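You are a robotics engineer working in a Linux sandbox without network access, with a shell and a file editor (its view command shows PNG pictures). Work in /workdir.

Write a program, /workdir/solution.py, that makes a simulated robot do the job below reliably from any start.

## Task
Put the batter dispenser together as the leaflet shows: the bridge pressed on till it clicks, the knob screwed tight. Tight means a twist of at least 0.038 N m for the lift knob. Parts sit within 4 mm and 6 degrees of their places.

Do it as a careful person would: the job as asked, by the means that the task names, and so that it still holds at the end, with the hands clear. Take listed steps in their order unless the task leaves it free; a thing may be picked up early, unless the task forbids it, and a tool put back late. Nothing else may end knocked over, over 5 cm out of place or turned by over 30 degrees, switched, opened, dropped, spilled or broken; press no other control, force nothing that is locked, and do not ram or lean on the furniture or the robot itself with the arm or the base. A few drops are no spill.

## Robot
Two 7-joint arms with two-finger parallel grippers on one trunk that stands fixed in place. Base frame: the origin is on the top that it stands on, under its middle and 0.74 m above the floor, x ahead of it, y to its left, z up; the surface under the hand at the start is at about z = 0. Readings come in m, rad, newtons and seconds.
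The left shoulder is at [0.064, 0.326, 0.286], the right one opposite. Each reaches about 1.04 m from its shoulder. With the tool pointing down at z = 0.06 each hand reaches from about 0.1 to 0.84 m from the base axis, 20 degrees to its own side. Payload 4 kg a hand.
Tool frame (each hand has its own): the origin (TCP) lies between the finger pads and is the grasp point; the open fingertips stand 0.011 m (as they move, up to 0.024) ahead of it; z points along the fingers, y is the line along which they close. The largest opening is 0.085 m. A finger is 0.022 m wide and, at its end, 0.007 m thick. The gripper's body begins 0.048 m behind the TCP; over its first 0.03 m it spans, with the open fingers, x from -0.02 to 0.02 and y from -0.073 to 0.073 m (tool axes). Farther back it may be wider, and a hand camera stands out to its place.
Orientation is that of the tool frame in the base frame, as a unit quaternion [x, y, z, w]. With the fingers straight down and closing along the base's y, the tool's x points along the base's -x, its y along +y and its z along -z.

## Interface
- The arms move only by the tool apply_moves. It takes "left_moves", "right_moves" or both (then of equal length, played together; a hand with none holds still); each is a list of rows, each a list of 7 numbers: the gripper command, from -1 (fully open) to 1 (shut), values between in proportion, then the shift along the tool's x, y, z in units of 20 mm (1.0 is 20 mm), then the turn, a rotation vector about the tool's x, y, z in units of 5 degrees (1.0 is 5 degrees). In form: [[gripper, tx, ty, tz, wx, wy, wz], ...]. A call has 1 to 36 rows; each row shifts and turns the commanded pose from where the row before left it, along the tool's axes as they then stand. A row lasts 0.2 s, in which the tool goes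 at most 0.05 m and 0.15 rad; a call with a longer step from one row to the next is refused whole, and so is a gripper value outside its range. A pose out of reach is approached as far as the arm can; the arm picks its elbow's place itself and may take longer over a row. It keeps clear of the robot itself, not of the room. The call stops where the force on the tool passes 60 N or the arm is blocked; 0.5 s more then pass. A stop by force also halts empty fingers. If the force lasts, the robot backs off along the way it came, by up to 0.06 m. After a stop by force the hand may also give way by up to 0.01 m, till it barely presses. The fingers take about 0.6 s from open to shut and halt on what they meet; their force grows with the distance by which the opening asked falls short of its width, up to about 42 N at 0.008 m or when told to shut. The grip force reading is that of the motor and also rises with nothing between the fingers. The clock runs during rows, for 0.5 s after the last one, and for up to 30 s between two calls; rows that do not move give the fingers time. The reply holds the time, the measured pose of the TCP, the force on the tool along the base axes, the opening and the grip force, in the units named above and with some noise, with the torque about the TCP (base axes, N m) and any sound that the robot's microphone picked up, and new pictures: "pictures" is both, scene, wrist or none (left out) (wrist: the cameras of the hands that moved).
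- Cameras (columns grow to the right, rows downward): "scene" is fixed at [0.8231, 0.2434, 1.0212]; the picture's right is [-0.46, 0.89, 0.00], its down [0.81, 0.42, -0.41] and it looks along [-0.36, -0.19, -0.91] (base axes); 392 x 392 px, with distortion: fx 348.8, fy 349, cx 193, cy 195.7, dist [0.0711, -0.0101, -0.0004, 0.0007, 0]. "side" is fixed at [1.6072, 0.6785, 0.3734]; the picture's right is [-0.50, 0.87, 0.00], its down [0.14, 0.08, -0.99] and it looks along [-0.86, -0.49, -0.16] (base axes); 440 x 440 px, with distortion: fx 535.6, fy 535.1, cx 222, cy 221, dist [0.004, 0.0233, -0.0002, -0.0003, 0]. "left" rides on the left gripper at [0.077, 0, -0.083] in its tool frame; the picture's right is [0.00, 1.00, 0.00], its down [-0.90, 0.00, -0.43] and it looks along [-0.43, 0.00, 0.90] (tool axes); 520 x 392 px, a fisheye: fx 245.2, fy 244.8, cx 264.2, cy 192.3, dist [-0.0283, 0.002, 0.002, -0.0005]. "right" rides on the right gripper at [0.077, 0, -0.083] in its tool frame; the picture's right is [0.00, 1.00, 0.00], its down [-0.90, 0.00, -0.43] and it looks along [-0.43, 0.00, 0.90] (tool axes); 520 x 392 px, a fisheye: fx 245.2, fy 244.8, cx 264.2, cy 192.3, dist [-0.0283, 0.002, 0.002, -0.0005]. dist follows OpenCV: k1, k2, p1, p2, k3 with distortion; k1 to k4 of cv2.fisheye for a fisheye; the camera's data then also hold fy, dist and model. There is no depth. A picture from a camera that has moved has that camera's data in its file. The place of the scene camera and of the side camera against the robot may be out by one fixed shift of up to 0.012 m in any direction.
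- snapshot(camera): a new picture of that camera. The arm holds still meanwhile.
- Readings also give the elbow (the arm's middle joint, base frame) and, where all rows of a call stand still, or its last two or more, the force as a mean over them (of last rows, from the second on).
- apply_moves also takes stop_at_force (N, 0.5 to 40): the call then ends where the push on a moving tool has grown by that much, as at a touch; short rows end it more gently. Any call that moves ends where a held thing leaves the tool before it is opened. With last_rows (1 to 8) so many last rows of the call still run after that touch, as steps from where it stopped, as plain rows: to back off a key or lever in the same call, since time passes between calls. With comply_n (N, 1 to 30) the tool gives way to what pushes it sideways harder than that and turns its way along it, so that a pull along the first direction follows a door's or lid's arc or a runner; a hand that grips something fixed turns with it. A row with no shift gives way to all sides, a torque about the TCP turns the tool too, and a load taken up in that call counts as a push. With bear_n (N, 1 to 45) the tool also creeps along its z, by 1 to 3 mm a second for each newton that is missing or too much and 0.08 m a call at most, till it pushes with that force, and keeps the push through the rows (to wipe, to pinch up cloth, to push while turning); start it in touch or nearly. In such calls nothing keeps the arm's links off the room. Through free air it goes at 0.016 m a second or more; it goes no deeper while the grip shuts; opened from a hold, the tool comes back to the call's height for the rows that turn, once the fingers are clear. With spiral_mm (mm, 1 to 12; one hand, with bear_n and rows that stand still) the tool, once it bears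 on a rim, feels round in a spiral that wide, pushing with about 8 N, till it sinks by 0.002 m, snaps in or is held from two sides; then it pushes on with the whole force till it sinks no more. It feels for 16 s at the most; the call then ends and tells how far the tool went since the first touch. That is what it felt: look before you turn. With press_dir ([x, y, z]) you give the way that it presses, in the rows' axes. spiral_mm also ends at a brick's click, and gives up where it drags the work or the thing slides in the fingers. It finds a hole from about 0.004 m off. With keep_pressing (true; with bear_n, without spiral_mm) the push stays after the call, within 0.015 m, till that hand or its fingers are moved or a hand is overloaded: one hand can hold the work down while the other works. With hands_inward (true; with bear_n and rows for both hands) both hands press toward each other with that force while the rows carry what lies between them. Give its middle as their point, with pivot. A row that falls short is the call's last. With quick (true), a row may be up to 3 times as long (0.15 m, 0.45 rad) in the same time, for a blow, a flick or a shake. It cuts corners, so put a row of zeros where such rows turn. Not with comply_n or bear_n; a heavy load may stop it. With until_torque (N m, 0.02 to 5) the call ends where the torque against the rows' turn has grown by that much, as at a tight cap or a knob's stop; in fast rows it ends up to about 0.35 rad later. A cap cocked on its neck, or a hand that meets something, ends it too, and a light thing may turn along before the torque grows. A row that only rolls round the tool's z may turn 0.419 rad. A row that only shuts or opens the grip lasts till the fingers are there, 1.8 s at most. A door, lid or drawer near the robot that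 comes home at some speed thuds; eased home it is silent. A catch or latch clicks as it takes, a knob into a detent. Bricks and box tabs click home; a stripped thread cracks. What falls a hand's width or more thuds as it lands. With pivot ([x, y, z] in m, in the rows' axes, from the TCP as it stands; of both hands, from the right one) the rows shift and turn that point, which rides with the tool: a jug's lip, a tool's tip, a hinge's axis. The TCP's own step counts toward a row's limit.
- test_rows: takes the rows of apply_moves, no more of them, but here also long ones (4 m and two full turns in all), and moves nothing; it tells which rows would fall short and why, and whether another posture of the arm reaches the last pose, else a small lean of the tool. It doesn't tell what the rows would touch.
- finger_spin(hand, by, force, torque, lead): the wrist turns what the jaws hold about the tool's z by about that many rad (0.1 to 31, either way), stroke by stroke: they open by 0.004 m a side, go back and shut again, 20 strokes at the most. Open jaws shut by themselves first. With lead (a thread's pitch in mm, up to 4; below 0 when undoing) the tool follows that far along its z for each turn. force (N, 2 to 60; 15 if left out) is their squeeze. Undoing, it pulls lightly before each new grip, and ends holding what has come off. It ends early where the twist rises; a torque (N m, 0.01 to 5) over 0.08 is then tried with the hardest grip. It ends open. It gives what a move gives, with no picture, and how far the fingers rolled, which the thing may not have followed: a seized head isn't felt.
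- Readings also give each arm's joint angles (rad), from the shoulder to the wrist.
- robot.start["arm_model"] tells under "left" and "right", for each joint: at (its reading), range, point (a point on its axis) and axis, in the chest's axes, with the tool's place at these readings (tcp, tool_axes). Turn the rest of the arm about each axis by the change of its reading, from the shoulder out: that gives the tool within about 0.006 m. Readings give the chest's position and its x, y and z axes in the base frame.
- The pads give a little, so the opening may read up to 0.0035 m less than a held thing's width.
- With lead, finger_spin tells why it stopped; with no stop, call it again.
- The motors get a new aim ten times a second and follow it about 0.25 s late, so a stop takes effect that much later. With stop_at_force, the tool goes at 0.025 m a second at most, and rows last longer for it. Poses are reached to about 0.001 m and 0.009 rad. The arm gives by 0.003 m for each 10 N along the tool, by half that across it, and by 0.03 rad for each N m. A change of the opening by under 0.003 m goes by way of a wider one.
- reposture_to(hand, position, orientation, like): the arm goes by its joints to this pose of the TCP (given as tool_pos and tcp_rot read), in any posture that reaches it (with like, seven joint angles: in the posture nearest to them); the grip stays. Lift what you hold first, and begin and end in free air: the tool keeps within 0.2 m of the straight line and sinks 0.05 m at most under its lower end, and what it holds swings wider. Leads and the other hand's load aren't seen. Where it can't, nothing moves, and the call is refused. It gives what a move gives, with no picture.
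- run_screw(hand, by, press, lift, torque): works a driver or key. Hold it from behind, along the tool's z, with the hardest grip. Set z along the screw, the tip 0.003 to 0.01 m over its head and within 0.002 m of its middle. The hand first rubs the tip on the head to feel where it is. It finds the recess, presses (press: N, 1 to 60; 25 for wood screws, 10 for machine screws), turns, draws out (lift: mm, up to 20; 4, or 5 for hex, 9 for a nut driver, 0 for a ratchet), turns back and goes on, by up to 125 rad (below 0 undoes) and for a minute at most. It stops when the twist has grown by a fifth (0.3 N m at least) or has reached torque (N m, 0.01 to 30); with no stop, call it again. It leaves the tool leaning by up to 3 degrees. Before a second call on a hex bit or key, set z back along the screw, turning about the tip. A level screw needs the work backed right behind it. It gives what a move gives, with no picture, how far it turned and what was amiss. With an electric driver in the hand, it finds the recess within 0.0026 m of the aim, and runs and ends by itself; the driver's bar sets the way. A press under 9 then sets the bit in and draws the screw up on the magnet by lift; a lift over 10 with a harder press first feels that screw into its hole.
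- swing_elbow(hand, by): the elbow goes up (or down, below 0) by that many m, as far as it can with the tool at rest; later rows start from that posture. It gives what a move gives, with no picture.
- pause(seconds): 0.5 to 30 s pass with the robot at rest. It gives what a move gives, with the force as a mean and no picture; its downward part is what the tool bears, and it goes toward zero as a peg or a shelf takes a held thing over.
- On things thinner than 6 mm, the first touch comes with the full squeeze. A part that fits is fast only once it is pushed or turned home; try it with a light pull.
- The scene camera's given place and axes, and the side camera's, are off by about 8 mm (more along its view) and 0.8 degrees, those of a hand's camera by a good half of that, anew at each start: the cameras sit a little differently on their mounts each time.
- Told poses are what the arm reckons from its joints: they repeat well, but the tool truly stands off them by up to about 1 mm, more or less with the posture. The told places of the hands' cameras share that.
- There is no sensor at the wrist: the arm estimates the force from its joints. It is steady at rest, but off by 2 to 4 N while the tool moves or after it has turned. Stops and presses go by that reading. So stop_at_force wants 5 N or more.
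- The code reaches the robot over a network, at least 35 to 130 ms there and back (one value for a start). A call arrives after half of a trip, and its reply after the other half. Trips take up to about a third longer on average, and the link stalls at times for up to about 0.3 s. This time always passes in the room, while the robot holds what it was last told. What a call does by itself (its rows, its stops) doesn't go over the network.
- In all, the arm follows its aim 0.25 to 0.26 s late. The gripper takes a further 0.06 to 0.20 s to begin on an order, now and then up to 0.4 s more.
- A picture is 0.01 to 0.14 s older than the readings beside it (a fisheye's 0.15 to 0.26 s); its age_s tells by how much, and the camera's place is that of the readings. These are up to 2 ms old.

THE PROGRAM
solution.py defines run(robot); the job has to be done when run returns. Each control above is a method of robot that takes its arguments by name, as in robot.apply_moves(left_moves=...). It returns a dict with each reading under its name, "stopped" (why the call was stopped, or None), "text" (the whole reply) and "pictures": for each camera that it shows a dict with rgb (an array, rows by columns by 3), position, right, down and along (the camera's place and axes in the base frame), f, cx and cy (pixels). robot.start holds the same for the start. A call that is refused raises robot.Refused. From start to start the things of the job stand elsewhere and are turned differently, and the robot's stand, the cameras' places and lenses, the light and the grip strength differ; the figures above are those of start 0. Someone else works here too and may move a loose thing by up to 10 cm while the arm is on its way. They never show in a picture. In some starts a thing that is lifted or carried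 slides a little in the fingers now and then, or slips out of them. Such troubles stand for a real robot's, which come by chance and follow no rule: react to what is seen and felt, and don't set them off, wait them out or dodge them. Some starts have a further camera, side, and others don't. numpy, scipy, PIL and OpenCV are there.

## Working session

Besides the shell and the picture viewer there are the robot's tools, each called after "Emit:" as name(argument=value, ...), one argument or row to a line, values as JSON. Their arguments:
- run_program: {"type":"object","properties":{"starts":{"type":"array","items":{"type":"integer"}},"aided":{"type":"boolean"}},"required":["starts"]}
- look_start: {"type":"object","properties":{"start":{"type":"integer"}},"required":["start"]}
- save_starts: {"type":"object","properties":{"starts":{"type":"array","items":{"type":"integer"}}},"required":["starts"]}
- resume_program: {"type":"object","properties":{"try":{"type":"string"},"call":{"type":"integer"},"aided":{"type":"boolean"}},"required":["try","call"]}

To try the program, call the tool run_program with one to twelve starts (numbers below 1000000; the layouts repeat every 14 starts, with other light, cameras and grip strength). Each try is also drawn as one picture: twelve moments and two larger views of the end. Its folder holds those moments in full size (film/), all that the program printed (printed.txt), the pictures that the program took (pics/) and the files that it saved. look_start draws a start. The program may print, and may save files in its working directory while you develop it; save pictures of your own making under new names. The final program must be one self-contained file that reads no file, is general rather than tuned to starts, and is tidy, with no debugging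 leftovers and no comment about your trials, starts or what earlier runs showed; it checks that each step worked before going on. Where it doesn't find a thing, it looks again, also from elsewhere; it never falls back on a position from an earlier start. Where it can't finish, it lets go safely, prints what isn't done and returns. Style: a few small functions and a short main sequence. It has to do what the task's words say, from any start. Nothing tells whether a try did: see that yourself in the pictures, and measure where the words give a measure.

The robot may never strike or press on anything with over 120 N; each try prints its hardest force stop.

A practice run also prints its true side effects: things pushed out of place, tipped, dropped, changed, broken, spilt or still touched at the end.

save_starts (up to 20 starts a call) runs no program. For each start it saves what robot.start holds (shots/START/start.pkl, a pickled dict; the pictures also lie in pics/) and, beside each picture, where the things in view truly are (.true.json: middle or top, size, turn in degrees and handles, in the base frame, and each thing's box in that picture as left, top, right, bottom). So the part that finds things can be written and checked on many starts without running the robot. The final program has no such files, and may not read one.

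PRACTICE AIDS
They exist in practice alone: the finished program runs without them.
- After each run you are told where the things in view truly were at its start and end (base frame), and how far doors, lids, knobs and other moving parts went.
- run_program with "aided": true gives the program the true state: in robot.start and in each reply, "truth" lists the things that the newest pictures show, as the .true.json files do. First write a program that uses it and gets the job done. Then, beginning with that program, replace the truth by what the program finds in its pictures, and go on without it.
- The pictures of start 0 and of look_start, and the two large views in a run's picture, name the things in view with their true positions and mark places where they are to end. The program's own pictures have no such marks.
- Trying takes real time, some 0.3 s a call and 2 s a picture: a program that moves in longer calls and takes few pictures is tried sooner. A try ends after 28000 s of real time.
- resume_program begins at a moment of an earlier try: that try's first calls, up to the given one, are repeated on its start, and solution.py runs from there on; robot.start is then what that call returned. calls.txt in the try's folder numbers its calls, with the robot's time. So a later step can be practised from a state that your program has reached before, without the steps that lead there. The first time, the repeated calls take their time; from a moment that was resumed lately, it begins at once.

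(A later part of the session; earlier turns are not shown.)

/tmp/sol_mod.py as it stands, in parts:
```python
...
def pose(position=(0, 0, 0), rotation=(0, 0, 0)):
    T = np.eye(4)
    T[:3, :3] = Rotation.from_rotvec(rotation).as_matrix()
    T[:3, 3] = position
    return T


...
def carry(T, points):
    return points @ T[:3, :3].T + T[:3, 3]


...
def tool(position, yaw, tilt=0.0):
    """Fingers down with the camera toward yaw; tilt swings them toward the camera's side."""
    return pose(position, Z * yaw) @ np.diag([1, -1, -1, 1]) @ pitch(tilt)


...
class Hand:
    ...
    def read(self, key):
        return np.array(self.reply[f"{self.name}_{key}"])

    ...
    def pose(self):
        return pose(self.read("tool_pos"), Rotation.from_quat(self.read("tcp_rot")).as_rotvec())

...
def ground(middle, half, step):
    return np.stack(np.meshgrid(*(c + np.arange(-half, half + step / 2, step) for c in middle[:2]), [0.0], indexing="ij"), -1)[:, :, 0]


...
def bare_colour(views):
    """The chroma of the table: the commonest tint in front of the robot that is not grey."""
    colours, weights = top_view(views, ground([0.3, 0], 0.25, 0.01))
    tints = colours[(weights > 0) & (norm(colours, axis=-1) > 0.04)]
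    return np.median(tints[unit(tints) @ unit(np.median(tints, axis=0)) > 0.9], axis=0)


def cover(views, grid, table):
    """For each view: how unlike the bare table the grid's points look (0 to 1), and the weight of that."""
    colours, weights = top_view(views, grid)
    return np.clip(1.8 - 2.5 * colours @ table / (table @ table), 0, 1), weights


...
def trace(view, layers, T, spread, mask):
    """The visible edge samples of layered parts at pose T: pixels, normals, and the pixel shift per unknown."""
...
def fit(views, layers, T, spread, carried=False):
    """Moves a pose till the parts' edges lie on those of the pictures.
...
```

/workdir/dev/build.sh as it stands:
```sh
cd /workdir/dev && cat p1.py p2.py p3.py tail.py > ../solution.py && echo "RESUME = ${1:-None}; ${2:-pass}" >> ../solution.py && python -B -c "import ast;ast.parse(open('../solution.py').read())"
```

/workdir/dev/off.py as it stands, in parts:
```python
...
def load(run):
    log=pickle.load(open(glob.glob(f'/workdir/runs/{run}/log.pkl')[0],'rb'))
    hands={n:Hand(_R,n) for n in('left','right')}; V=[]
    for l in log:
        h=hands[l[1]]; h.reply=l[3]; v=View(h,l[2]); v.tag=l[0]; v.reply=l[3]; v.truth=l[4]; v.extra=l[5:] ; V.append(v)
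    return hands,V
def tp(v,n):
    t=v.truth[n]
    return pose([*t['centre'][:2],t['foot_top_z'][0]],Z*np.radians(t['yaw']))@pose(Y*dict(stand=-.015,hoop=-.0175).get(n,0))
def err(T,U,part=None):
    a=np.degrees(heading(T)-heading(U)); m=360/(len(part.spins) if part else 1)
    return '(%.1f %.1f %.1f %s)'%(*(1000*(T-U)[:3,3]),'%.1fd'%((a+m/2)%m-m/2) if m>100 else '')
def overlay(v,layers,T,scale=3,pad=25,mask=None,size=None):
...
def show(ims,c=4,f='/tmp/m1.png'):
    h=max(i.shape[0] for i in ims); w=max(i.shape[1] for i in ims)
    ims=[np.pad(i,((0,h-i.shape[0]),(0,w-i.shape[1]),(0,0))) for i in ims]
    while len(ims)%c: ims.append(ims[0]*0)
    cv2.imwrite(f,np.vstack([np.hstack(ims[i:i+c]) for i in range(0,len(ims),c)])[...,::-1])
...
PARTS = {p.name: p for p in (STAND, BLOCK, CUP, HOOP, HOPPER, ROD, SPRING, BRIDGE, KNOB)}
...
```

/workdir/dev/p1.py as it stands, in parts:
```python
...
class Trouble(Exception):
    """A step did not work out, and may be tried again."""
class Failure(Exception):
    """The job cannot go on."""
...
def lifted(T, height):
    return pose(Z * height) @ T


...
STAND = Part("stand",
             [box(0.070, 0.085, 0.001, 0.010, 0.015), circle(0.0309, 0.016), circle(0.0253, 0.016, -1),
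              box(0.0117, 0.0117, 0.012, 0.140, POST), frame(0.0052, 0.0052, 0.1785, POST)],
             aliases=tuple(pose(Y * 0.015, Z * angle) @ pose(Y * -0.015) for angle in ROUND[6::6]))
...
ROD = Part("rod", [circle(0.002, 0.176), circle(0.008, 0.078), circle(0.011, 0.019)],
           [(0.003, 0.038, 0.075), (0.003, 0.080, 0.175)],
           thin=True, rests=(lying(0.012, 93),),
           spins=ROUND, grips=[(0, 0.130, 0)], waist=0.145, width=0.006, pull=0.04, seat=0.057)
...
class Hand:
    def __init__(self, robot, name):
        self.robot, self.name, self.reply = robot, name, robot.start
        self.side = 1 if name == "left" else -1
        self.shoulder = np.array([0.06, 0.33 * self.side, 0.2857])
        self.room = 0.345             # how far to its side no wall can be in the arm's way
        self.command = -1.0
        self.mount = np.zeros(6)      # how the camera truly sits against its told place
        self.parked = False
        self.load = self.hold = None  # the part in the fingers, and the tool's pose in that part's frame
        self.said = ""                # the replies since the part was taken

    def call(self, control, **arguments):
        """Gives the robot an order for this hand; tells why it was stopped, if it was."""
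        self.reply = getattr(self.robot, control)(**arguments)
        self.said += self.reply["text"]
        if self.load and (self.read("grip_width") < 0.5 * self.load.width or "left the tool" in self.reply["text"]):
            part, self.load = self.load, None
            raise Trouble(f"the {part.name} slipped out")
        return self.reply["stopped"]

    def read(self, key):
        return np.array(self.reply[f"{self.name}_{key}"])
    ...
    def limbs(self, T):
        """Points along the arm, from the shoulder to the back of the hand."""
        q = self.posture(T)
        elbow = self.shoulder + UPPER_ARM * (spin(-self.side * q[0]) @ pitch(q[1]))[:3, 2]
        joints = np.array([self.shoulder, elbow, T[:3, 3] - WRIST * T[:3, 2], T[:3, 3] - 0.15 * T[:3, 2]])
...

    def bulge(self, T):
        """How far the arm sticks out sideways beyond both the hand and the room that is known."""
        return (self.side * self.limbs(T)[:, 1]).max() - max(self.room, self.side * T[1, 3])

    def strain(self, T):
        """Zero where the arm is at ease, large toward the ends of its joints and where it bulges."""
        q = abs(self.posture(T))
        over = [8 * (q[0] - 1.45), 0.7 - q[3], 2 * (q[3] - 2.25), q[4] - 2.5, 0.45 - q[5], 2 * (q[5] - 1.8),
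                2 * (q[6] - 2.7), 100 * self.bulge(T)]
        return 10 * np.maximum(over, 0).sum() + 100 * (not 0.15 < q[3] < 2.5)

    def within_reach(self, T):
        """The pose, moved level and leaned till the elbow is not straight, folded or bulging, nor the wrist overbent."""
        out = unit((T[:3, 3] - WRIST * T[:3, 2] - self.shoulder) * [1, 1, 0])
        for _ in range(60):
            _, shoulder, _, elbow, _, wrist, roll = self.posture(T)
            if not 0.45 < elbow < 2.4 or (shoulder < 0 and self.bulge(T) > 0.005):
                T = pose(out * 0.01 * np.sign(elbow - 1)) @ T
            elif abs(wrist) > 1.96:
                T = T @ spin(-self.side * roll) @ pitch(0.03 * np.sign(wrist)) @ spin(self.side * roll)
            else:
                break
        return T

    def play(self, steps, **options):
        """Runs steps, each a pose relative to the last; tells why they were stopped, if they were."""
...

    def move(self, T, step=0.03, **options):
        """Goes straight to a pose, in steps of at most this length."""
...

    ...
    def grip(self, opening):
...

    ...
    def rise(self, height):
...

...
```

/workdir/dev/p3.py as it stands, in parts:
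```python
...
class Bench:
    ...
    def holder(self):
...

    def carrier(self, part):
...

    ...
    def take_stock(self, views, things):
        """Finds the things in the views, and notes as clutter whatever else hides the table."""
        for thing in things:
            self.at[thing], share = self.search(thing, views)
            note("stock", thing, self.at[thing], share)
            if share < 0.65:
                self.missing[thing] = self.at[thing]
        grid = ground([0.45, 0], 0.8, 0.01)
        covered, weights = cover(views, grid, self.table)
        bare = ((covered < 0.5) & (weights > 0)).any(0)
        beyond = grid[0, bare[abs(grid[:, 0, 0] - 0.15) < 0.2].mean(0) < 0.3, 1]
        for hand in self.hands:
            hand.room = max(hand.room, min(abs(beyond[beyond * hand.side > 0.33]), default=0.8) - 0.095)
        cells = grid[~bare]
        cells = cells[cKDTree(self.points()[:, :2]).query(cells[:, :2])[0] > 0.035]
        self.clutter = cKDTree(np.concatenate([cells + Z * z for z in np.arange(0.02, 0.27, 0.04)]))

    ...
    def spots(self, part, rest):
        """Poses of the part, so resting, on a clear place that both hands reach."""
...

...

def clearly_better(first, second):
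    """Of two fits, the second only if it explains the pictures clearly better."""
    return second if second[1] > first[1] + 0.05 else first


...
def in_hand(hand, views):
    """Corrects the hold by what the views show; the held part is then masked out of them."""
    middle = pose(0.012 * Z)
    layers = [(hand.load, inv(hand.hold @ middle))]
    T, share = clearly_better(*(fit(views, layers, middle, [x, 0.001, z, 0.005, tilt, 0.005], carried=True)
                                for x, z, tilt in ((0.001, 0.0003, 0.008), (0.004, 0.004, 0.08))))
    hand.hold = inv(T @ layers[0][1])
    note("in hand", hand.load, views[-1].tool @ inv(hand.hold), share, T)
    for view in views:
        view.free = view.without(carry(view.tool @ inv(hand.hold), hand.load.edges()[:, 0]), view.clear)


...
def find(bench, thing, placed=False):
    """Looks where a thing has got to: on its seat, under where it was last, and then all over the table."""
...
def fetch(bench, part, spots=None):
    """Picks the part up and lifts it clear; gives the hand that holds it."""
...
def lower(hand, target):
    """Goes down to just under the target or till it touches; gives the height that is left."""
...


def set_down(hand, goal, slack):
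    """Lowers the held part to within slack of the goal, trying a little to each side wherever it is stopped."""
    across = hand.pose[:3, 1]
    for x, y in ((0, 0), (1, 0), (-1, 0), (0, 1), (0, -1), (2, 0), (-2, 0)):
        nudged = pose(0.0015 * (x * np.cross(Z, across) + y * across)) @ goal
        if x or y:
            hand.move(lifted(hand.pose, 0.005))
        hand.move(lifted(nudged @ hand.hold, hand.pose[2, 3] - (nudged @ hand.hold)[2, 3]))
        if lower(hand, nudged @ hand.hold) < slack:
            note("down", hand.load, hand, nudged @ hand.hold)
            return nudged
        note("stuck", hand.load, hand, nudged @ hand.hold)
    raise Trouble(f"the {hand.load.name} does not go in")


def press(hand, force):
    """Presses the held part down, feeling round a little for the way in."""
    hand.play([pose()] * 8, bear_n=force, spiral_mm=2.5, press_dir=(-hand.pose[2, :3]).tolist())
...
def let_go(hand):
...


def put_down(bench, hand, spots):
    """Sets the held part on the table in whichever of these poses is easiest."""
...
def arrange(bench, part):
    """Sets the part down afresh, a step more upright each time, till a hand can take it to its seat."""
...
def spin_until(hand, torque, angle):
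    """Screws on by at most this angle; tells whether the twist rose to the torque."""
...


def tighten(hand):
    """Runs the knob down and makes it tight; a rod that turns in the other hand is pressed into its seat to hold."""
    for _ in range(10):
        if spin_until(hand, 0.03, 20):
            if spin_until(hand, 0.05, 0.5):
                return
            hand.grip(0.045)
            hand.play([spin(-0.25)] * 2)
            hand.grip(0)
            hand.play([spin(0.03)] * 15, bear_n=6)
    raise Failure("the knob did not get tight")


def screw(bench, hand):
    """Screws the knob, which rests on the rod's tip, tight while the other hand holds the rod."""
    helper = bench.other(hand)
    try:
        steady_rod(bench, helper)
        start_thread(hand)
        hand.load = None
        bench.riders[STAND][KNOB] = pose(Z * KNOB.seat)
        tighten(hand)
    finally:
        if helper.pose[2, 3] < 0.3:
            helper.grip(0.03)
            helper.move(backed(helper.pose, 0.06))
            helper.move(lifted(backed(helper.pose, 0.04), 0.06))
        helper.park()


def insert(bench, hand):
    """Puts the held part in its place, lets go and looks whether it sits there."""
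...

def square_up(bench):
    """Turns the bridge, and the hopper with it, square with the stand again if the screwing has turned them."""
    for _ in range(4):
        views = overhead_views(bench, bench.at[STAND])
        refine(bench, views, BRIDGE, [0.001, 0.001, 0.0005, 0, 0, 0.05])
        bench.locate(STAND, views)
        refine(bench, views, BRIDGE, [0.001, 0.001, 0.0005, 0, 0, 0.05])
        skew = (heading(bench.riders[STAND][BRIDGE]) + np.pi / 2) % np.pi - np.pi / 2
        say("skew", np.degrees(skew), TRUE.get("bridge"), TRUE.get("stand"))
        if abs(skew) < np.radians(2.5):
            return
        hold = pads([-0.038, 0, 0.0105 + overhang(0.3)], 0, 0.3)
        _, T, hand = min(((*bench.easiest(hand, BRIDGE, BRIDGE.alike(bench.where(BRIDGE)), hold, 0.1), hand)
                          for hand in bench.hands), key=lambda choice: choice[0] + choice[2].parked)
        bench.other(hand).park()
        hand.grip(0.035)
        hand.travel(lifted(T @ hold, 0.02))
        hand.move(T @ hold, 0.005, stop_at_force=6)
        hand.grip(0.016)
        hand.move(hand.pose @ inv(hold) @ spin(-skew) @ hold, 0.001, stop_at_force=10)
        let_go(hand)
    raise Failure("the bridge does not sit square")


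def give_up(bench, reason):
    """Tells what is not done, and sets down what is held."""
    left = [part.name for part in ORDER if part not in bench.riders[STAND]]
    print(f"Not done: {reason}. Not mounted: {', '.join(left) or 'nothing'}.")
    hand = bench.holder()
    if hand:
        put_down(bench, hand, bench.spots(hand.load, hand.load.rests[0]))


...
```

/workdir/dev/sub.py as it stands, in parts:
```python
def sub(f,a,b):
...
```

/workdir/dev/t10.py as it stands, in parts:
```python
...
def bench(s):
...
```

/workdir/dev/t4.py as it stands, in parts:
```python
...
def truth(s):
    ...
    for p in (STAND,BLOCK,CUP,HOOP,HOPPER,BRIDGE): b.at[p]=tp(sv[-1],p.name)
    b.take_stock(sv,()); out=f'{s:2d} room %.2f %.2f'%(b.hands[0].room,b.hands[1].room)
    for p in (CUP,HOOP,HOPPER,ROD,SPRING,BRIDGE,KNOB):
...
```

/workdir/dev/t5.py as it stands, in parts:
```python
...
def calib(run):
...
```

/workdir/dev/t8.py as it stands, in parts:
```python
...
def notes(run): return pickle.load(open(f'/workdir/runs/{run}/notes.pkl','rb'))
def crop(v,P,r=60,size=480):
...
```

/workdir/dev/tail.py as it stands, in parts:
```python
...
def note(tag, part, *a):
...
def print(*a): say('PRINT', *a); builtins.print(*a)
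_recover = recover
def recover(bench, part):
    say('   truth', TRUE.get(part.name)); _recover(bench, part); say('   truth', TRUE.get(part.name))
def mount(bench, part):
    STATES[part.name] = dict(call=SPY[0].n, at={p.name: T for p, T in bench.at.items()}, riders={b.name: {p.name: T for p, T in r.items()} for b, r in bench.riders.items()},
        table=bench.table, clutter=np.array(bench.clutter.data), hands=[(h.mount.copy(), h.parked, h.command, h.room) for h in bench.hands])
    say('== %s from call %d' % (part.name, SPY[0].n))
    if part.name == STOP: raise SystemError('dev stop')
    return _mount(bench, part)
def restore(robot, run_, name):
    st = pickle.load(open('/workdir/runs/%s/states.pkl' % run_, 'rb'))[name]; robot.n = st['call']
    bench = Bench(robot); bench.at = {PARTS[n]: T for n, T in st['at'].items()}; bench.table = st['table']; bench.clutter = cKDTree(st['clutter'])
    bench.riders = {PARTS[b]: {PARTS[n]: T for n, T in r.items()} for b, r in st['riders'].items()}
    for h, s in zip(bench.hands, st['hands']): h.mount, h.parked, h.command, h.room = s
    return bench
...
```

```bash
cd /workdir/dev; cat > t20.py <<'E'
from off import *
from off import _R
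import t5,t8
def held(run,hands,V,name,k=0):
    N=[n for n in t8.notes(run) if n[0]=='in hand' and n[1]==name][k]
    i=N[2]; P=PARTS[name]; est,share,T=N[3]
    # hold before the fit
    layer=inv(T)@inv(V[i].tool)@est
    return P,V[i-1:i+1],layer,T
if __name__=='__main__':
    ims=[]
    for run,name in (('025_start27','spring'),('025_start23','bridge')):
        hands,V=t5.calib(run)
        P,vs,layer,Tw=held(run,hands,V,name); mid=pose(0.012*Z)
        Tn,qn=fit(vs,[(P,layer)],mid,[.001,.001,.0003,.005,.008,.005],carried=True)
        print(name,qn,(Tn[:3,3]-mid[:3,3])*1000, 'true',(inv(vs[-1].tool)@tp(vs[-1],name)@inv(layer))[:3,3]*1000-[0,0,12])
        v=vs[-1]
        ims+=[t8.crop(v,carry(v.tool,Z*.025),45 if name=='spring' else 110)]+[overlay(v,[(P,layer)],v.tool@U,size=480,pad=25) for U in (Tn,Tw)]
    show(ims,3)
E
python t20.py
```

```text
left 0.9407294832826748 (-0.7 0.1 0.0 0.4d) [ 0.7  1.7 -3.1 -8.6 10.6  4.3]
right 0.9065349544072948 (-0.6 -0.7 0.0 0.4d) [-0.2 -3.  -4.4 -9.2 -4.3 -2.2]
spring 0.9038461538461539 [-1.533  -0.771   0.0179] true [-1.3067  0.1622 -0.7948]
left 0.9108469539375929 (0.5 0.5 0.0 -0.1d) [ 1.5  2.7 -5.4 -3.9  2.3  0.6]
right 0.9138187221396731 (0.8 1.2 0.0 0.3d) [-3.3 -1.1 -1.6 -9.   7.2  4.1]
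bridge 0.626984126984127 [1.2396 0.0335 0.217 ] true [ 1.6462  0.583  -0.6   ]
```

View /tmp/m1.png

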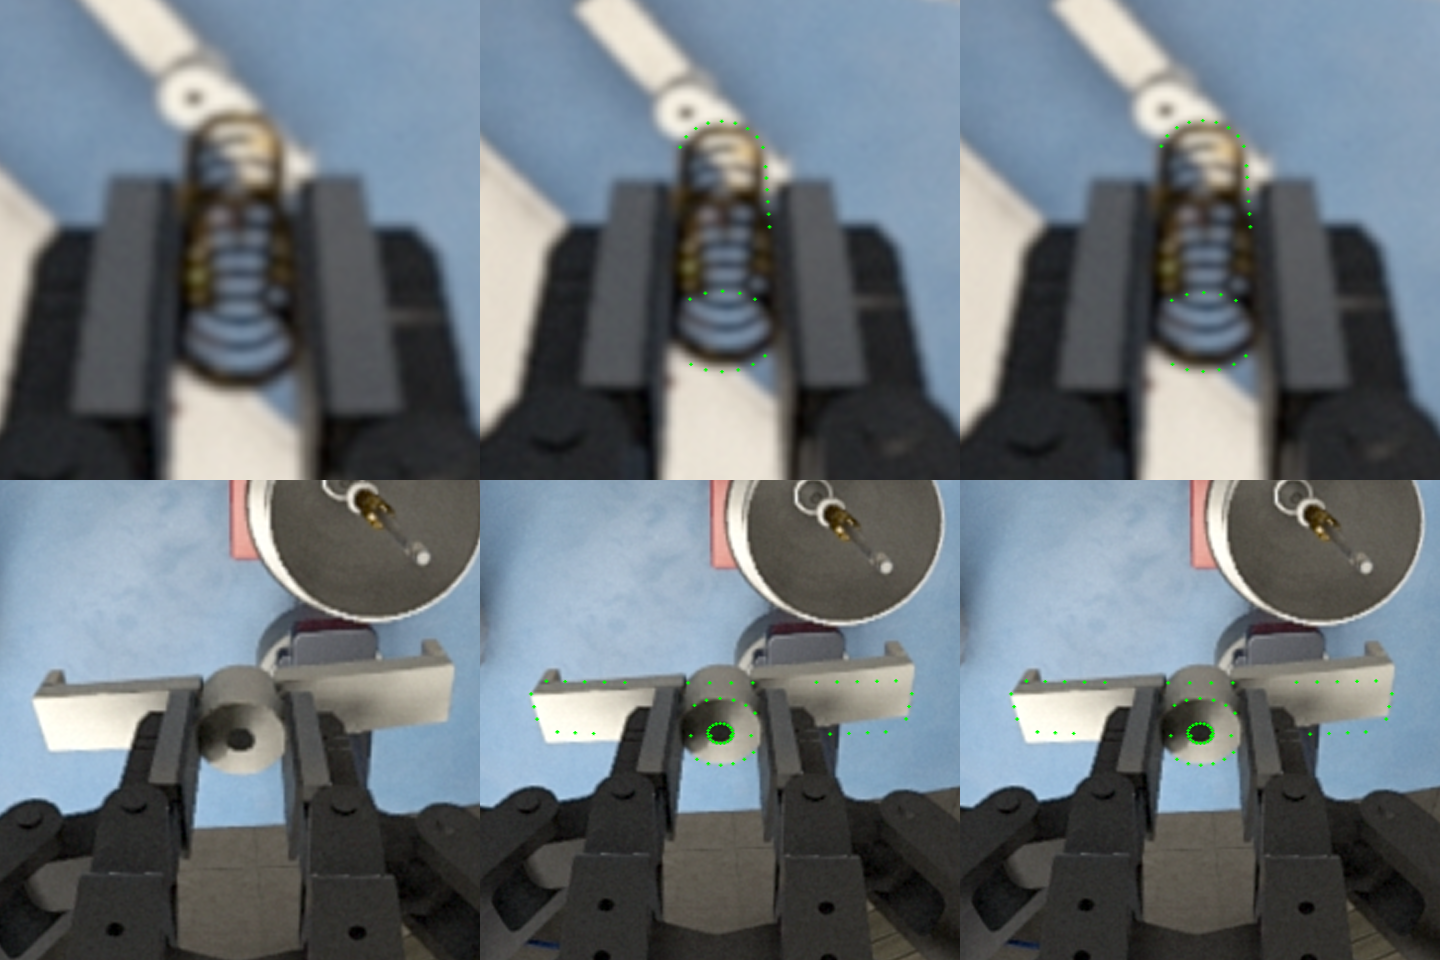

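```bash
cd /workdir/dev; cat > t21.py <<'E'
from off import *
from off import _R
import re
def rel(run):
    tr=pickle.load(open(f'/workdir/runs/{run}/trace.pkl','rb')); T={}
    grips={int(m[2]):(m[1],m[3]) for m in re.finditer(r'gripped (\w+) #(\d+) \d+s (\w)',open(f'/workdir/runs/{run}/dev.txt').read())}
    cur=None
    for n,k,kw,r in tr:
        for t in r.get('truth') or []: T[{'bracket':'hoop'}.get(t['name'].split()[-1],t['name'].split()[-1])]=t
        if n in grips and not (cur and cur[0]=='knob'): cur=grips[n]; first=None; last=None
        if not cur or k=='snapshot': continue
        h=Hand(_R,'left' if cur[1]=='l' else 'right'); h.reply=r; t=T[cur[0]]
        if h.read('grasp_force')<3 or 'bear_n' in kw: cur=None; continue
        p=carry(inv(h.pose),np.array(t['centre']))*1000; y=t['yaw']-np.degrees(np.arctan2(*h.pose[1::-1,1]))
        v=np.r_[p,y,t['tilt']]
        if first is None: first=last=v
        d=v-last; d[3]=(d[3]+180)%360-180
        if abs(d[:3]).max()>2 or abs(d[3:]).max()>2.5:
            e=v-first; e[3]=(e[3]+180)%360-180
            print(run,cur[0],n,k[:9],'step',d.round(1),'total',e.round(1),'z %.3f'%h.pose[2,3],r['stopped'] and r['stopped'][:30])
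        last=v
for run in sys.argv[1:]: rel(run)
E
python t21.py $(cd ../runs; for r in */trace.pkl; do dirname $r; done) | cut -c1-170
```

```text
021_start27 cup 71 apply_mov step [-3.5 18.7 80.6 -8.   0. ] total [-3.5 18.7 80.7 -8.   0. ] z 0.113 stopped in row 3 (right hand):
025_start23 hopper 149 reposture step [ 79.6  -8.2 353.   -5.3  62. ] total [ 79.3  -6.9 353.3  -5.4  62. ] z 0.451 stopped (right hand): the held
025_start23 hopper 177 apply_mov step [ -0.1  -0.4   0.4  14.5 -22. ] total [  0.5   0.    0.8  15.5 -22. ] z 0.438 None
025_start23 hopper 178 reposture step [ -0.5  -0.3   0.2  11.3 -30. ] total [ -0.   -0.2   1.1  26.7 -52. ] z 0.438 None
025_start23 hopper 179 apply_mov step [  0.    0.1   0.3  -1.1 -10. ] total [  0.   -0.1   1.4  25.6 -62. ] z 0.337 None
025_start23 spring 252 reposture step [-0.6 -0.2 -2.5  0.8  1. ] total [-0.3 -0.2 -2.1  0.8  1. ] z 0.358 None
025_start23 bridge 294 reposture step [ 0.2  0.5 -1.2  6.   0. ] total [-0.1  0.3 -0.2  6.   0. ] z 0.352 None
025_start27 hoop 108 apply_mov step [-0.2 -0.4  4.6  1.   0. ] total [-0.7  0.   4.5  1.   0. ] z 0.346 None
025_start27 hopper 155 reposture step [-0.8  0.4 -0.5  0.3  8. ] total [-0.7  0.3 -0.5  1.3  8. ] z 0.438 None
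025_start27 hopper 156 apply_mov step [ 0.1  0.4  0.6 -0.6 -8. ] total [-0.6  0.7  0.1  0.7  0. ] z 0.338 None
025_start27 rod 193 reposture step [ 0.5  0.8 -0.4 -0.1  3. ] total [-0.1 -0.1 -0.5 -0.1  3. ] z 0.463 None
025_start27 rod 194 apply_mov step [-0.5  0.1  0.1 -0.1 -3. ] total [-0.6 -0.1 -0.4 -0.2  0. ] z 0.364 None
025_start27 spring 231 reposture step [ -0.2  -0.4  -0.4 -41.    1. ] total [ -1.2   0.2   0.1 -41.    1. ] z 0.356 None
025_start27 knob 333 reposture step [-0.4 -0.7 -0.1 -6.1  0. ] total [-0.7 -0.3  0.1 -6.1  0. ] z 0.344 None
```

```bash
cd /workdir; dev/dv 025_start27 190 | grep -e hoop -e 'locate stand' | head -24; cd dev; cat > t22.py <<'E'
from off import *
import t5
for run in [f'014_start{s}' for s in (0,1,2,3,5,7,9,10,11,12)]+['016_start4','018_start14','018_start15','018_start23','018_start27']:
    hands,V=load(run); n=14 if run<'015' else 16; sv=V[:n]
    table=bare_colour(V[:6]); grid=ground([0.45,0],.8,.01); c,w=cover(sv,grid,table); bare=((c<.5)&(w>0)).any(0)
    L=sv[-1].truth.get('leaflet')
    f=bare[:,abs(grid[0,:,1])<.45].mean(1); xs=grid[:,0,0]
    far=[xs[bare[:,abs(grid[0,:,1]-y)<.05].mean(1)>.5].max(initial=0) for y in (-.4,-.2,0,.2,.4)]
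    print(run,'front %.2f %.2f'%(xs[(f>.15)].max(),xs[(f>.3)].max()),np.round(far,2),'leaflet',L['centre'],L['yaw'],'max x',max(t['centre'][0] for k,t in sv[-1].truth.items() if k not in('leaflet','pot')))
E
python t22.py
```

```text
stock hoop #55 v15 0.85 err(-1.2 1.2 0.0 0.4d) tilt 0.0/0
locate stand #79 v19 0.96 err(-0.5 -0.8 0.0 0.6d) tilt 0.0/0
   #82 249s apply_moves locate stand TOUCH 33
== hoop from call 93
plan hoop right cost 0.0 tilt 0
locate hoop #99 v22 0.88 err(-0.9 0.7 0.0 0.5d) tilt 0.0/0
locate hoop #102 v23 0.87 err(-0.9 0.7 0.0 0.4d) tilt 0.0/0
gripped hoop #105 288s r [0.6306 0.0457 0.0352] F [-2.  -0.8  0. ] M 0.040 w 0.0279 20.5 true [0.692, 0.057, 0.017] [0.0, 0.034] 100.0 0
in hand hoop #115 v25 0.82 err(-0.4 0.5 -1.0 0.8d) tilt 0.3/0 d [-0.6  0.   5.4] [ 0.2  0.1 -0.5]
locate stand #115 v25 0.84 err(-0.6 -0.4 0.0 0.4d) tilt 0.0/0
   #118 311s apply_moves locate stand TOUCH 15
stuck hoop #118 311s r [ 0.4283 -0.0362  0.2061] F [ 0.2  2.4 -3.6] M 0.070 w 0.0279 21.2 true [0.472, 0.008, 0.184] [0.166, 0.201] 136.0 0 off [ 0.2 -0.1 25.7]
   #121 315s apply_moves stuck hoop TOUCH 6
stuck hoop #121 315s r [ 0.4281 -0.0361  0.206 ] F [ 1.4  0.9 -0.7] M 0.020 w 0.0279 20.9 true [0.472, 0.008, 0.184] [0.166, 0.202] 136.0 0 off [ 1.1 -1.  25.6]
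   #124 319s apply_moves stuck hoop TOUCH 8
stuck hoop #124 319s r [ 0.4284 -0.0358  0.2023] F [ 2.6 -0.5 -0.6] M 0.110 w 0.0279 20.6 true [0.472, 0.009, 0.18] [0.163, 0.197] 136.0 0 off [-0.8  1.3 21.9]
   #127 325s apply_moves stuck hoop TOUCH 20
down hoop #127 325s r [ 0.4289 -0.0356  0.1806] F [-2.  -1.4 -1.2] M 0.340 w 0.0279 21.2 true [0.473, 0.009, 0.158] [0.14, 0.175] 136.0 0 off [-0.2 -0.6  0.2]
seat hoop #138 v27 0.83 err(-0.8 -0.7 -0.0 0.5d) tilt 1.0/1
locate stand #161 v31 0.83 err(-0.5 0.3 0.0 0.6d) tilt 0.0/0
refine hoop #161 v31 0.83 err(-0.8 -0.1 -1.2 0.9d) tilt 0.8/1
locate stand #199 v37 0.79 err(-0.3 -0.4 0.0 0.6d) tilt 0.0/0
locate stand #237 v43 0.73 err(-0.2 -0.4 0.0 0.3d) tilt 0.0/0
locate stand #297 v49 0.76 err(-0.5 -0.6 0.0 0.2d) tilt 0.0/0
014_start0 front 1.14 1.13 [0.4  1.12 1.13 1.16 1.14] leaflet [0.608, -0.313, 0.133] -179.0 max x 0.869
014_start1 front 0.75 0.74 [0.75 0.74 0.5  0.49 0.73] leaflet [0.587, 0.073, 0.133] -88.0 max x 0.401
014_start2 front 1.15 1.13 [1.11 1.12 1.13 1.13 1.15] leaflet [0.597, -0.281, 0.133] -177.0 max x 0.829
014_start3 front 1.15 1.14 [1.14 1.14 1.14 1.14 1.13] leaflet [0.433, -0.321, 0.133] 179.0 max x 0.836
014_start5 front 0.73 0.73 [0.73 0.73 0.68 0.72 0.73] leaflet [0.521, 0.053, 0.133] -90.0 max x 0.476
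014_start7 front 0.69 0.69 [0.69 0.69 0.69 0.47 0.61] leaflet [0.568, 0.158, 0.133] -91.0 max x 0.362
014_start9 front 0.65 0.65 [0.64 0.64 0.64 0.65 0.65] leaflet [0.482, -0.084, 0.133] -95.0 max x 0.299
014_start10 front 1.16 1.14 [1.13 1.13 1.12 1.16 1.15] leaflet [0.485, -0.318, 0.133] 180.0 max x 0.915
014_start11 front 1.16 1.15 [1.14 1.15 1.14 1.18 1.15] leaflet [0.442, -0.316, 0.133] -176.0 max x 0.906
014_start12 front 1.13 1.13 [1.13 1.13 1.13 1.13 1.11] leaflet [0.51, -0.305, 0.133] -179.0 max x 0.733
016_start4 front 0.75 0.75 [0.75 0.75 0.75 0.52 0.53] leaflet [0.61, 0.187, 0.133] -94.0 max x 0.431
018_start14 front 1.21 1.20 [1.13 1.14 1.14 1.2  1.22] leaflet [0.608, -0.313, 0.133] -179.0 max x 0.869
018_start15 front 0.75 0.74 [0.74 0.74 0.5  0.49 0.75] leaflet [0.587, 0.073, 0.133] -88.0 max x 0.401
018_start23 front 0.64 0.64 [0.64 0.64 0.64 0.64 0.64] leaflet [0.482, -0.084, 0.133] -95.0 max x 0.298
018_start27 front 1.23 1.22 [1.12 1.13 1.13 1.22 1.25] leaflet [0.514, -0.319, 0.133] 177.0 max x 0.74
```

```bash
cd /workdir/dev; for f in p1 p2 p3; do cp $f.py $f.bak; done; cat > /tmp/e1.py <<'E'
import sys; sys.path.insert(0,'/workdir/dev')
from sub import sub
p1,p3='/workdir/dev/p1.py','/workdir/dev/p3.py'
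sub(p1,'''        self.room = 0.345             # how far to its side no wall can be in the arm's way
''','''        self.room = 0.345             # how far to its side no wall can be in the arm's way
        self.depth = 0.55             # and how far ahead
''')
sub(p1,'''        return self.reply["stopped"]

    def read''','''        if "on something outside" in self.reply["text"]:
            raise Trouble(f"the {self.name} arm met something")
        return self.reply["stopped"]

    def read''')
sub(p1,'''        """How far the arm sticks out sideways beyond both the hand and the room that is known."""
        return (self.side * self.limbs(T)[:, 1]).max() - max(self.room, self.side * T[1, 3])
''','''        """How far the arm sticks out, ahead and sideways, beyond both the hand and the room that is known."""
        return (self.limbs(T)[:, :2] * [1, self.side]).max(0) - np.maximum([self.depth, self.room], T[:2, 3] * [1, self.side])
''')
sub(p1,"2 * (q[6] - 2.7), 100 * self.bulge(T)]","2 * (q[6] - 2.7), *(100 * self.bulge(T))]")
sub(p1,"self.bulge(T) > 0.005","self.bulge(T)[1] > 0.005")
sub(p3,'''            hand.room = max(hand.room, min(abs(beyond[beyond * hand.side > 0.33]), default=0.8) - 0.095)
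''','''            hand.room = max(hand.room, min(abs(beyond[beyond * hand.side > 0.33]), default=0.8) - 0.095)
            hand.depth = max(grid[bare.mean(1) > 0.15, 0, 0], default=0.6) - 0.085
''')
sub(p3,'''    T, share = clearly_better(*(fit(views, layers, middle, [x, 0.001, z, 0.005, tilt, 0.005], carried=True)
                                for x, z, tilt in ((0.001, 0.0003, 0.008), (0.004, 0.004, 0.08))))
''','''    roll = 0.08 if len(hand.load.spins) < 3 else 0.005
    steady, sunk, askew = (fit(views, layers, middle, [x, 0.001, z, 0.005, tilt, turned], carried=True) for x, z, tilt, turned
                           in ((0.001, 0.0003, 0.008, 0.005), (0.001, 0.004, 0.008, roll), (0.004, 0.003, 0.08, roll)))
    T, share = clearly_better(clearly_better(steady, sunk), askew, 0.12)
''')
sub(p3,'''def clearly_better(first, second):''','''def clearly_better(first, second, margin=0.05):''')
sub(p3,'''first[1] + 0.05 else''','''first[1] + margin else''')
sub(p3,'''    across = hand.pose[:3, 1]
    for x, y in ((0, 0), (1, 0), (-1, 0), (0, 1), (0, -1), (2, 0), (-2, 0)):
        nudged = pose(0.0015 * (x * np.cross(Z, across) + y * across)) @ goal
        if x or y:
            hand.move(lifted(hand.pose, 0.005))
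        hand.move(lifted(nudged @ hand.hold, hand.pose[2, 3] - (nudged @ hand.hold)[2, 3]))
        if lower(hand, nudged @ hand.hold) < slack:
            note("down", hand.load, hand, nudged @ hand.hold)
            return nudged
        note("stuck", hand.load, hand, nudged @ hand.hold)
    raise''','''    across = hand.pose[:3, 1]
    nudges = [pose(0.0015 * (x * np.cross(Z, across) + y * across))
              for x, y in ((0, 0), (1, 0), (-1, 0), (0, 1), (0, -1), (2, 0), (-2, 0))]
    tries, least = [goal], np.inf
    while tries:
        goal = tries.pop(0)
        hand.move(lifted(goal @ hand.hold, hand.pose[2, 3] - (goal @ hand.hold)[2, 3]))
        left = lower(hand, goal @ hand.hold)
        note("down" if left < slack else "stuck", hand.load, hand, goal @ hand.hold)
        if left < slack:
            return goal
        if left < least - 0.004:
            tries, least = [nudge @ goal for nudge in nudges], left
        hand.move(lifted(hand.pose, 0.005))
    raise''')
a=open(p3).read()
i,j=a.index('def tighten(hand):'),a.index('def screw(')
a=a[:i]+'''def tighten(hand, helper):
    """Runs the knob down and makes it tight, with the rod pressed into its seat so that it does not turn along."""
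    if any(spin_until(hand, 0.03, 20) for _ in range(6)):
        for force in (5, 8, 10):
            helper.play([pose()] * 8, bear_n=force, press_dir=(-helper.pose[2, :3]).tolist(), keep_pressing=True)
            if spin_until(hand, 0.06, 0.5):
                return
    raise Failure("the knob did not get tight")


'''+a[j:]
i,j=a.index('def recover('),a.index('def square_up(')
a=a[:i]+'''def draw_clear(bench):
    """Opens the hands that carry nothing, and lifts both clear."""
    for hand in bench.hands:
        if not hand.parked and not hand.load:
            let_go(hand)
        hand.rise(0.32)


def recover(bench, part):
    """Makes ready for another try: notes a part that has left the fingers as missing, or at times takes a new grip."""
    bench.setbacks += 1
    bench.missing.pop(STAND, None)
    if not bench.holder() and part not in (*bench.at, *bench.missing) and bench.carrier(part) is part:
        hand = min(bench.hands, key=lambda hand: hand.parked)
        bench.missing[part] = hand.pose @ inv(hand.hold)
    draw_clear(bench)
    if bench.holder() and bench.setbacks % 2 == 0 and part is not ROD:
        put_down(bench, bench.holder(), bench.spots(part, pose()))


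def mount(bench, part):
    """Takes a part to its place, starting over where a step fails."""
    bench.setbacks = 0
    for attempt in range(10):
        try:
            if attempt:
                recover(bench, part)
            for thing in list(bench.missing):
                find(bench, thing)
            if part not in bench.riders[STAND]:
                if not bench.holder():
                    arrange(bench, part)
                    fetch(bench, part)
                insert(bench, bench.holder())
            if part in bench.riders[STAND]:
                return
        except Trouble as trouble:
            print(f"Trying again: {trouble}.")
    raise Failure(f"the {part.name} could not be mounted")


'''+a[j:]
open(p3,'w').write(a)
sub(p3,"        tighten(hand)\n","        tighten(hand, helper)\n")
sub(p3,'''    hand = bench.holder()
    if hand:
        put_down(bench, hand, bench.spots(hand.load, hand.load.rests[0]))
''','''    draw_clear(bench)
    hand = bench.holder()
    if hand:
        put_down(bench, hand, bench.spots(hand.load, pose()))
''')
t='/workdir/dev/tail.py'
sub(t,"h.command, h.room) for","h.command, h.room, h.depth) for")
sub(t,"h.mount, h.parked, h.command, h.room = s","h.mount, h.parked, h.command, h.room, h.depth = (*s, 1.0)[:5]")
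sub('/workdir/dev/off.py',"h.mount, h.parked, h.command, h.room = s","h.mount, h.parked, h.command, h.room, h.depth = (*s, 1.0)[:5]")
sub('/workdir/dev/t4.py',"room %.2f %.2f'%(b.hands[0].room,b.hands[1].room)","room %.2f %.2f %.2f'%(b.hands[0].room,b.hands[1].room,b.hands[0].depth)")
E
python /tmp/e1.py && ls /tmp/mounts.pkl && python t4.py | cut -c1-250
cat > t23.py <<'E'
from off import *
import t5,t8,t20,sol_mod
for run in ('016_start4','017_start2','018_start15','025_start23','025_start27'):
    hands,V=t5.calib(run)
    for name in 'cup hoop hopper rod spring bridge knob'.split():
        P,vs,layer,Tw=t20.held(run,hands,V,name); mid=pose(0.012*Z); h=vs[0].hand
        if run<'025' and name=='x': continue
        h.load=P; h.hold=inv(mid@layer)
        roll=0.08 if len(P.spins)<3 else .005
        out=''
        for x,z,t,r in ((0.001, 0.0003, 0.008, 0.005), (0.001, 0.004, 0.008, roll), (0.004, 0.003, 0.08, roll)):
            T,q=fit(vs,[(P,layer)],mid,[x,.001,z,.005,t,r],carried=True)
            out+=' | %.2f %s'%(q,err(vs[-1].tool@T@layer,tp(vs[-1],name),P))
        print(run,name,out)
E
python t23.py | grep -v -e '^left' -e '^right'
```

```text
/tmp/mounts.pkl
 0 room 0.34 0.35 1.05 | cup l t0 0/0 | hoop l t0 0/0 | hopper l t45 6/6 | rod l t0 -0/0 | spring l t0 -0/0 | bridge r t0 -0/0 | knob l t0 14/0 | help l 25 30 | help r 34 15
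 1 room 0.66 0.43 0.66 | cup r t0 0/0 | hoop r t0 0/0 | hopper l t0 1/0 | rod l t0 0/0 | spring l t0 0/0 | bridge r t0 38/0 | knob l t0 3/0 | help l 22 -120 | help r 23 120
 2 room 0.34 0.35 1.06 | cup r t0 0/0 | hoop l t0 0/0 | hopper r t30 3/3 | rod r t0 1/0 | spring l t15 1/1 | bridge r t0 0/0 | knob l t0 14/63 | help l 52 -150 | help r 26 150
 3 room 0.34 0.35 1.06 | cup r t15 1/1 | hoop r t0 -0/0 | hopper l t30 3/3 | rod r t0 0/0 | spring l t0 0/0 | bridge l t0 0/0 | knob l t0 1/3 | help l 21 0 | help r 21 -15
 5 room 0.65 0.44 0.66 | cup l t15 1/1 | hoop r t0 1/0 | hopper l t0 0/0 | rod l t0 0/0 | spring l t0 0/0 | bridge r t0 0/0 | knob l t0 5/0 | help l 23 -120 | help r 25 120
 7 room 0.65 0.43 0.61 | cup r t0 0/0 | hoop r t0 0/0 | hopper l t0 1/0 | rod l t0 0/0 | spring l t0 0/0 | bridge l t0 0/0 | knob l t0 1/0 | help l 24 -120 | help r 21 135
 9 room 0.55 0.54 0.56 | cup l t0 0/2 | hoop r t15 1/1 | hopper l t0 0/0 | rod l t15 3/1 | spring l t15 1/1 | bridge l t0 0/0 | knob l t0 1222/0 | help l 22 -135 | help r 28 120
10 room 0.34 0.35 1.05 | cup l t15 1/1 | hoop l t0 0/0 | hopper l t45 7/6 | rod l t0 -0/0 | spring l t0 -0/0 | bridge r t0 0/0 | knob l t0 7/0 | help l 21 -105 | help r 27 -30
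11 room 0.34 0.35 1.06 | cup r t0 0/0 | hoop l t0 0/0 | hopper r t45 6/6 | rod l t0 0/0 | spring l t0 0/0 | bridge l t0 0/0 | knob l t0 4/0 | help l 22 30 | help r 24 15
12 room 0.34 0.35 1.05 | cup r t0 0/0 | hoop l t15 1/1 | hopper r t0 1/0 | rod r t0 -0/0 | spring r t0 -0/0 | bridge r t0 0/0 | knob r t0 124/0 | help l 144 60 | help r 22 120
016_start4 cup  | 0.80 (0.0 0.4 1.3 ) | 0.81 (-0.1 0.5 1.4 ) | 0.83 (-0.3 0.5 1.6 )
016_start4 hoop  | 0.92 (-1.1 1.7 -0.0 0.2d) | 0.92 (-1.0 1.7 0.0 0.1d) | 0.90 (-1.1 1.7 -0.1 0.3d)
016_start4 hopper  | 0.79 (0.4 1.6 0.2 ) | 0.82 (0.8 1.3 -0.4 ) | 0.82 (0.9 1.4 -0.4 )
016_start4 rod  | 0.82 (0.7 0.1 1.1 ) | 0.82 (-0.3 -0.4 3.4 ) | 0.83 (-0.5 -0.4 3.4 )
016_start4 spring  | 0.88 (0.3 1.4 -1.1 ) | 0.83 (-0.2 1.0 0.1 ) | 0.84 (1.3 2.1 -2.8 )
016_start4 bridge  | 0.95 (-0.6 1.6 0.1 -0.7d) | 0.95 (-0.5 1.6 0.1 -0.5d) | 0.95 (-0.5 1.5 0.1 -0.5d)
016_start4 knob  | 0.84 (0.7 1.5 -0.5 ) | 0.86 (0.7 1.6 -0.6 ) | 0.85 (0.6 1.5 -0.4 )
017_start2 cup  | 0.87 (1.6 -1.6 -0.1 ) | 0.87 (1.6 -1.6 -0.2 ) | 0.89 (1.5 -1.6 -0.2 )
017_start2 hoop  | 0.88 (1.0 -0.7 -0.6 -0.2d) | 0.86 (1.0 -0.7 -0.6 -0.2d) | 0.86 (1.0 -0.7 -0.7 -0.1d)
017_start2 hopper  | 0.98 (2.4 -0.7 1.7 ) | 0.98 (2.6 -0.7 1.3 ) | 0.96 (2.6 -0.8 1.2 )
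017_start2 rod  | 0.91 (2.0 -0.1 0.1 ) | 0.91 (1.9 -0.1 0.6 ) | 0.92 (2.0 -0.0 0.8 )
017_start2 spring  | 0.85 (0.7 -0.6 0.2 ) | 0.84 (1.0 -0.5 -0.4 ) | 0.84 (1.7 -0.2 -1.2 )
017_start2 bridge  | 0.80 (-0.1 0.0 1.3 -1.0d) | 0.81 (-0.1 -0.2 1.7 -0.9d) | 0.80 (0.0 -0.4 1.7 -0.9d)
017_start2 knob  | 0.84 (-0.1 -1.8 -0.7 ) | 0.84 (-0.1 -1.6 -0.5 ) | 0.83 (-0.1 -1.9 -0.8 )
018_start15 cup  | 0.55 (1.8 -2.5 1.2 ) | 0.84 (0.0 -0.9 4.6 ) | 0.84 (0.0 -0.9 4.5 )
018_start15 hoop  | 0.82 (-1.1 1.3 2.1 1.3d) | 0.84 (-0.6 1.0 2.9 0.7d) | 0.84 (-0.6 1.0 2.8 0.9d)
018_start15 hopper  | 0.91 (-0.5 1.9 1.1 ) | 0.92 (-0.5 1.9 1.2 ) | 0.90 (-0.6 2.0 1.2 )
018_start15 rod  | 0.79 (0.5 1.7 -0.7 ) | 0.82 (0.5 1.8 0.3 ) | 0.82 (0.5 1.9 1.8 )
018_start15 spring  | 0.91 (0.8 1.8 -0.7 ) | 0.89 (0.7 2.0 -1.0 ) | 0.96 (0.9 0.9 1.6 )
018_start15 bridge  | 0.40 (-0.0 -0.7 0.4 -0.7d) | 0.87 (-2.0 0.9 4.7 -0.3d) | 0.89 (-2.2 0.9 4.1 -0.2d)
018_start15 knob  | 0.80 (0.5 -0.4 -0.6 ) | 0.78 (0.6 0.0 -0.0 ) | 0.78 (0.6 0.2 0.2 )
025_start23 cup  | 0.73 (0.9 -0.1 0.3 ) | 0.77 (1.2 0.1 -0.2 ) | 0.77 (1.2 0.1 -0.3 )
025_start23 hoop  | 0.92 (1.1 0.4 -0.7 -0.4d) | 0.92 (1.2 0.5 -0.9 -0.6d) | 0.92 (1.1 0.5 -0.9 -0.6d)
025_start23 hopper  | 0.86 (1.5 0.4 0.6 ) | 0.86 (1.6 0.5 0.4 ) | 0.86 (1.5 0.5 0.5 )
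025_start23 rod  | 0.76 (-0.1 0.2 0.3 ) | 0.76 (-0.1 0.3 -0.1 ) | 0.78 (-0.1 0.2 -0.2 )
025_start23 spring  | 0.84 (0.2 1.3 -2.7 ) | 0.82 (0.2 1.5 -3.3 ) | 0.84 (0.2 1.7 -3.7 )
025_start23 bridge  | 0.63 (-0.3 0.6 -0.8 -6.2d) | 0.86 (-0.6 0.6 -1.4 -0.9d) | 0.89 (-0.1 0.6 -1.2 -0.9d)
025_start23 knob  | 0.83 (1.2 0.3 0.4 ) | 0.88 (1.7 0.7 -0.3 ) | 0.87 (2.1 1.0 -0.9 )
025_start27 cup  | 0.81 (0.3 -0.8 0.9 ) | 0.83 (0.3 -0.3 1.5 ) | 0.85 (0.2 -0.1 1.6 )
025_start27 hoop  | 0.71 (-2.1 -0.3 1.6 0.1d) | 0.83 (-0.2 0.6 -1.3 1.3d) | 0.82 (-0.2 0.6 -1.4 1.4d)
025_start27 hopper  | 0.97 (1.3 0.8 1.6 ) | 0.95 (1.4 0.9 1.2 ) | 0.95 (1.4 0.9 1.2 )
025_start27 rod  | 0.88 (-1.1 -0.6 1.0 ) | 0.88 (-1.1 -0.6 1.0 ) | 0.89 (-1.1 -0.6 1.2 )
025_start27 spring  | 0.90 (-0.2 -1.1 -0.8 ) | 0.94 (0.0 -1.2 -1.2 ) | 0.94 (1.2 -2.1 -3.2 )
025_start27 bridge  | 0.79 (-0.6 -1.2 -0.4 0.4d) | 0.80 (-0.3 -0.9 0.2 0.7d) | 0.80 (-0.0 -0.6 0.3 0.7d)
025_start27 knob  | 0.82 (0.6 0.2 -0.7 ) | 0.84 (0.6 0.2 -0.6 ) | 0.83 (0.8 0.2 -0.9 )
```

```bash
cd /workdir/dev; sh build.sh
```

```text
(no output)
```

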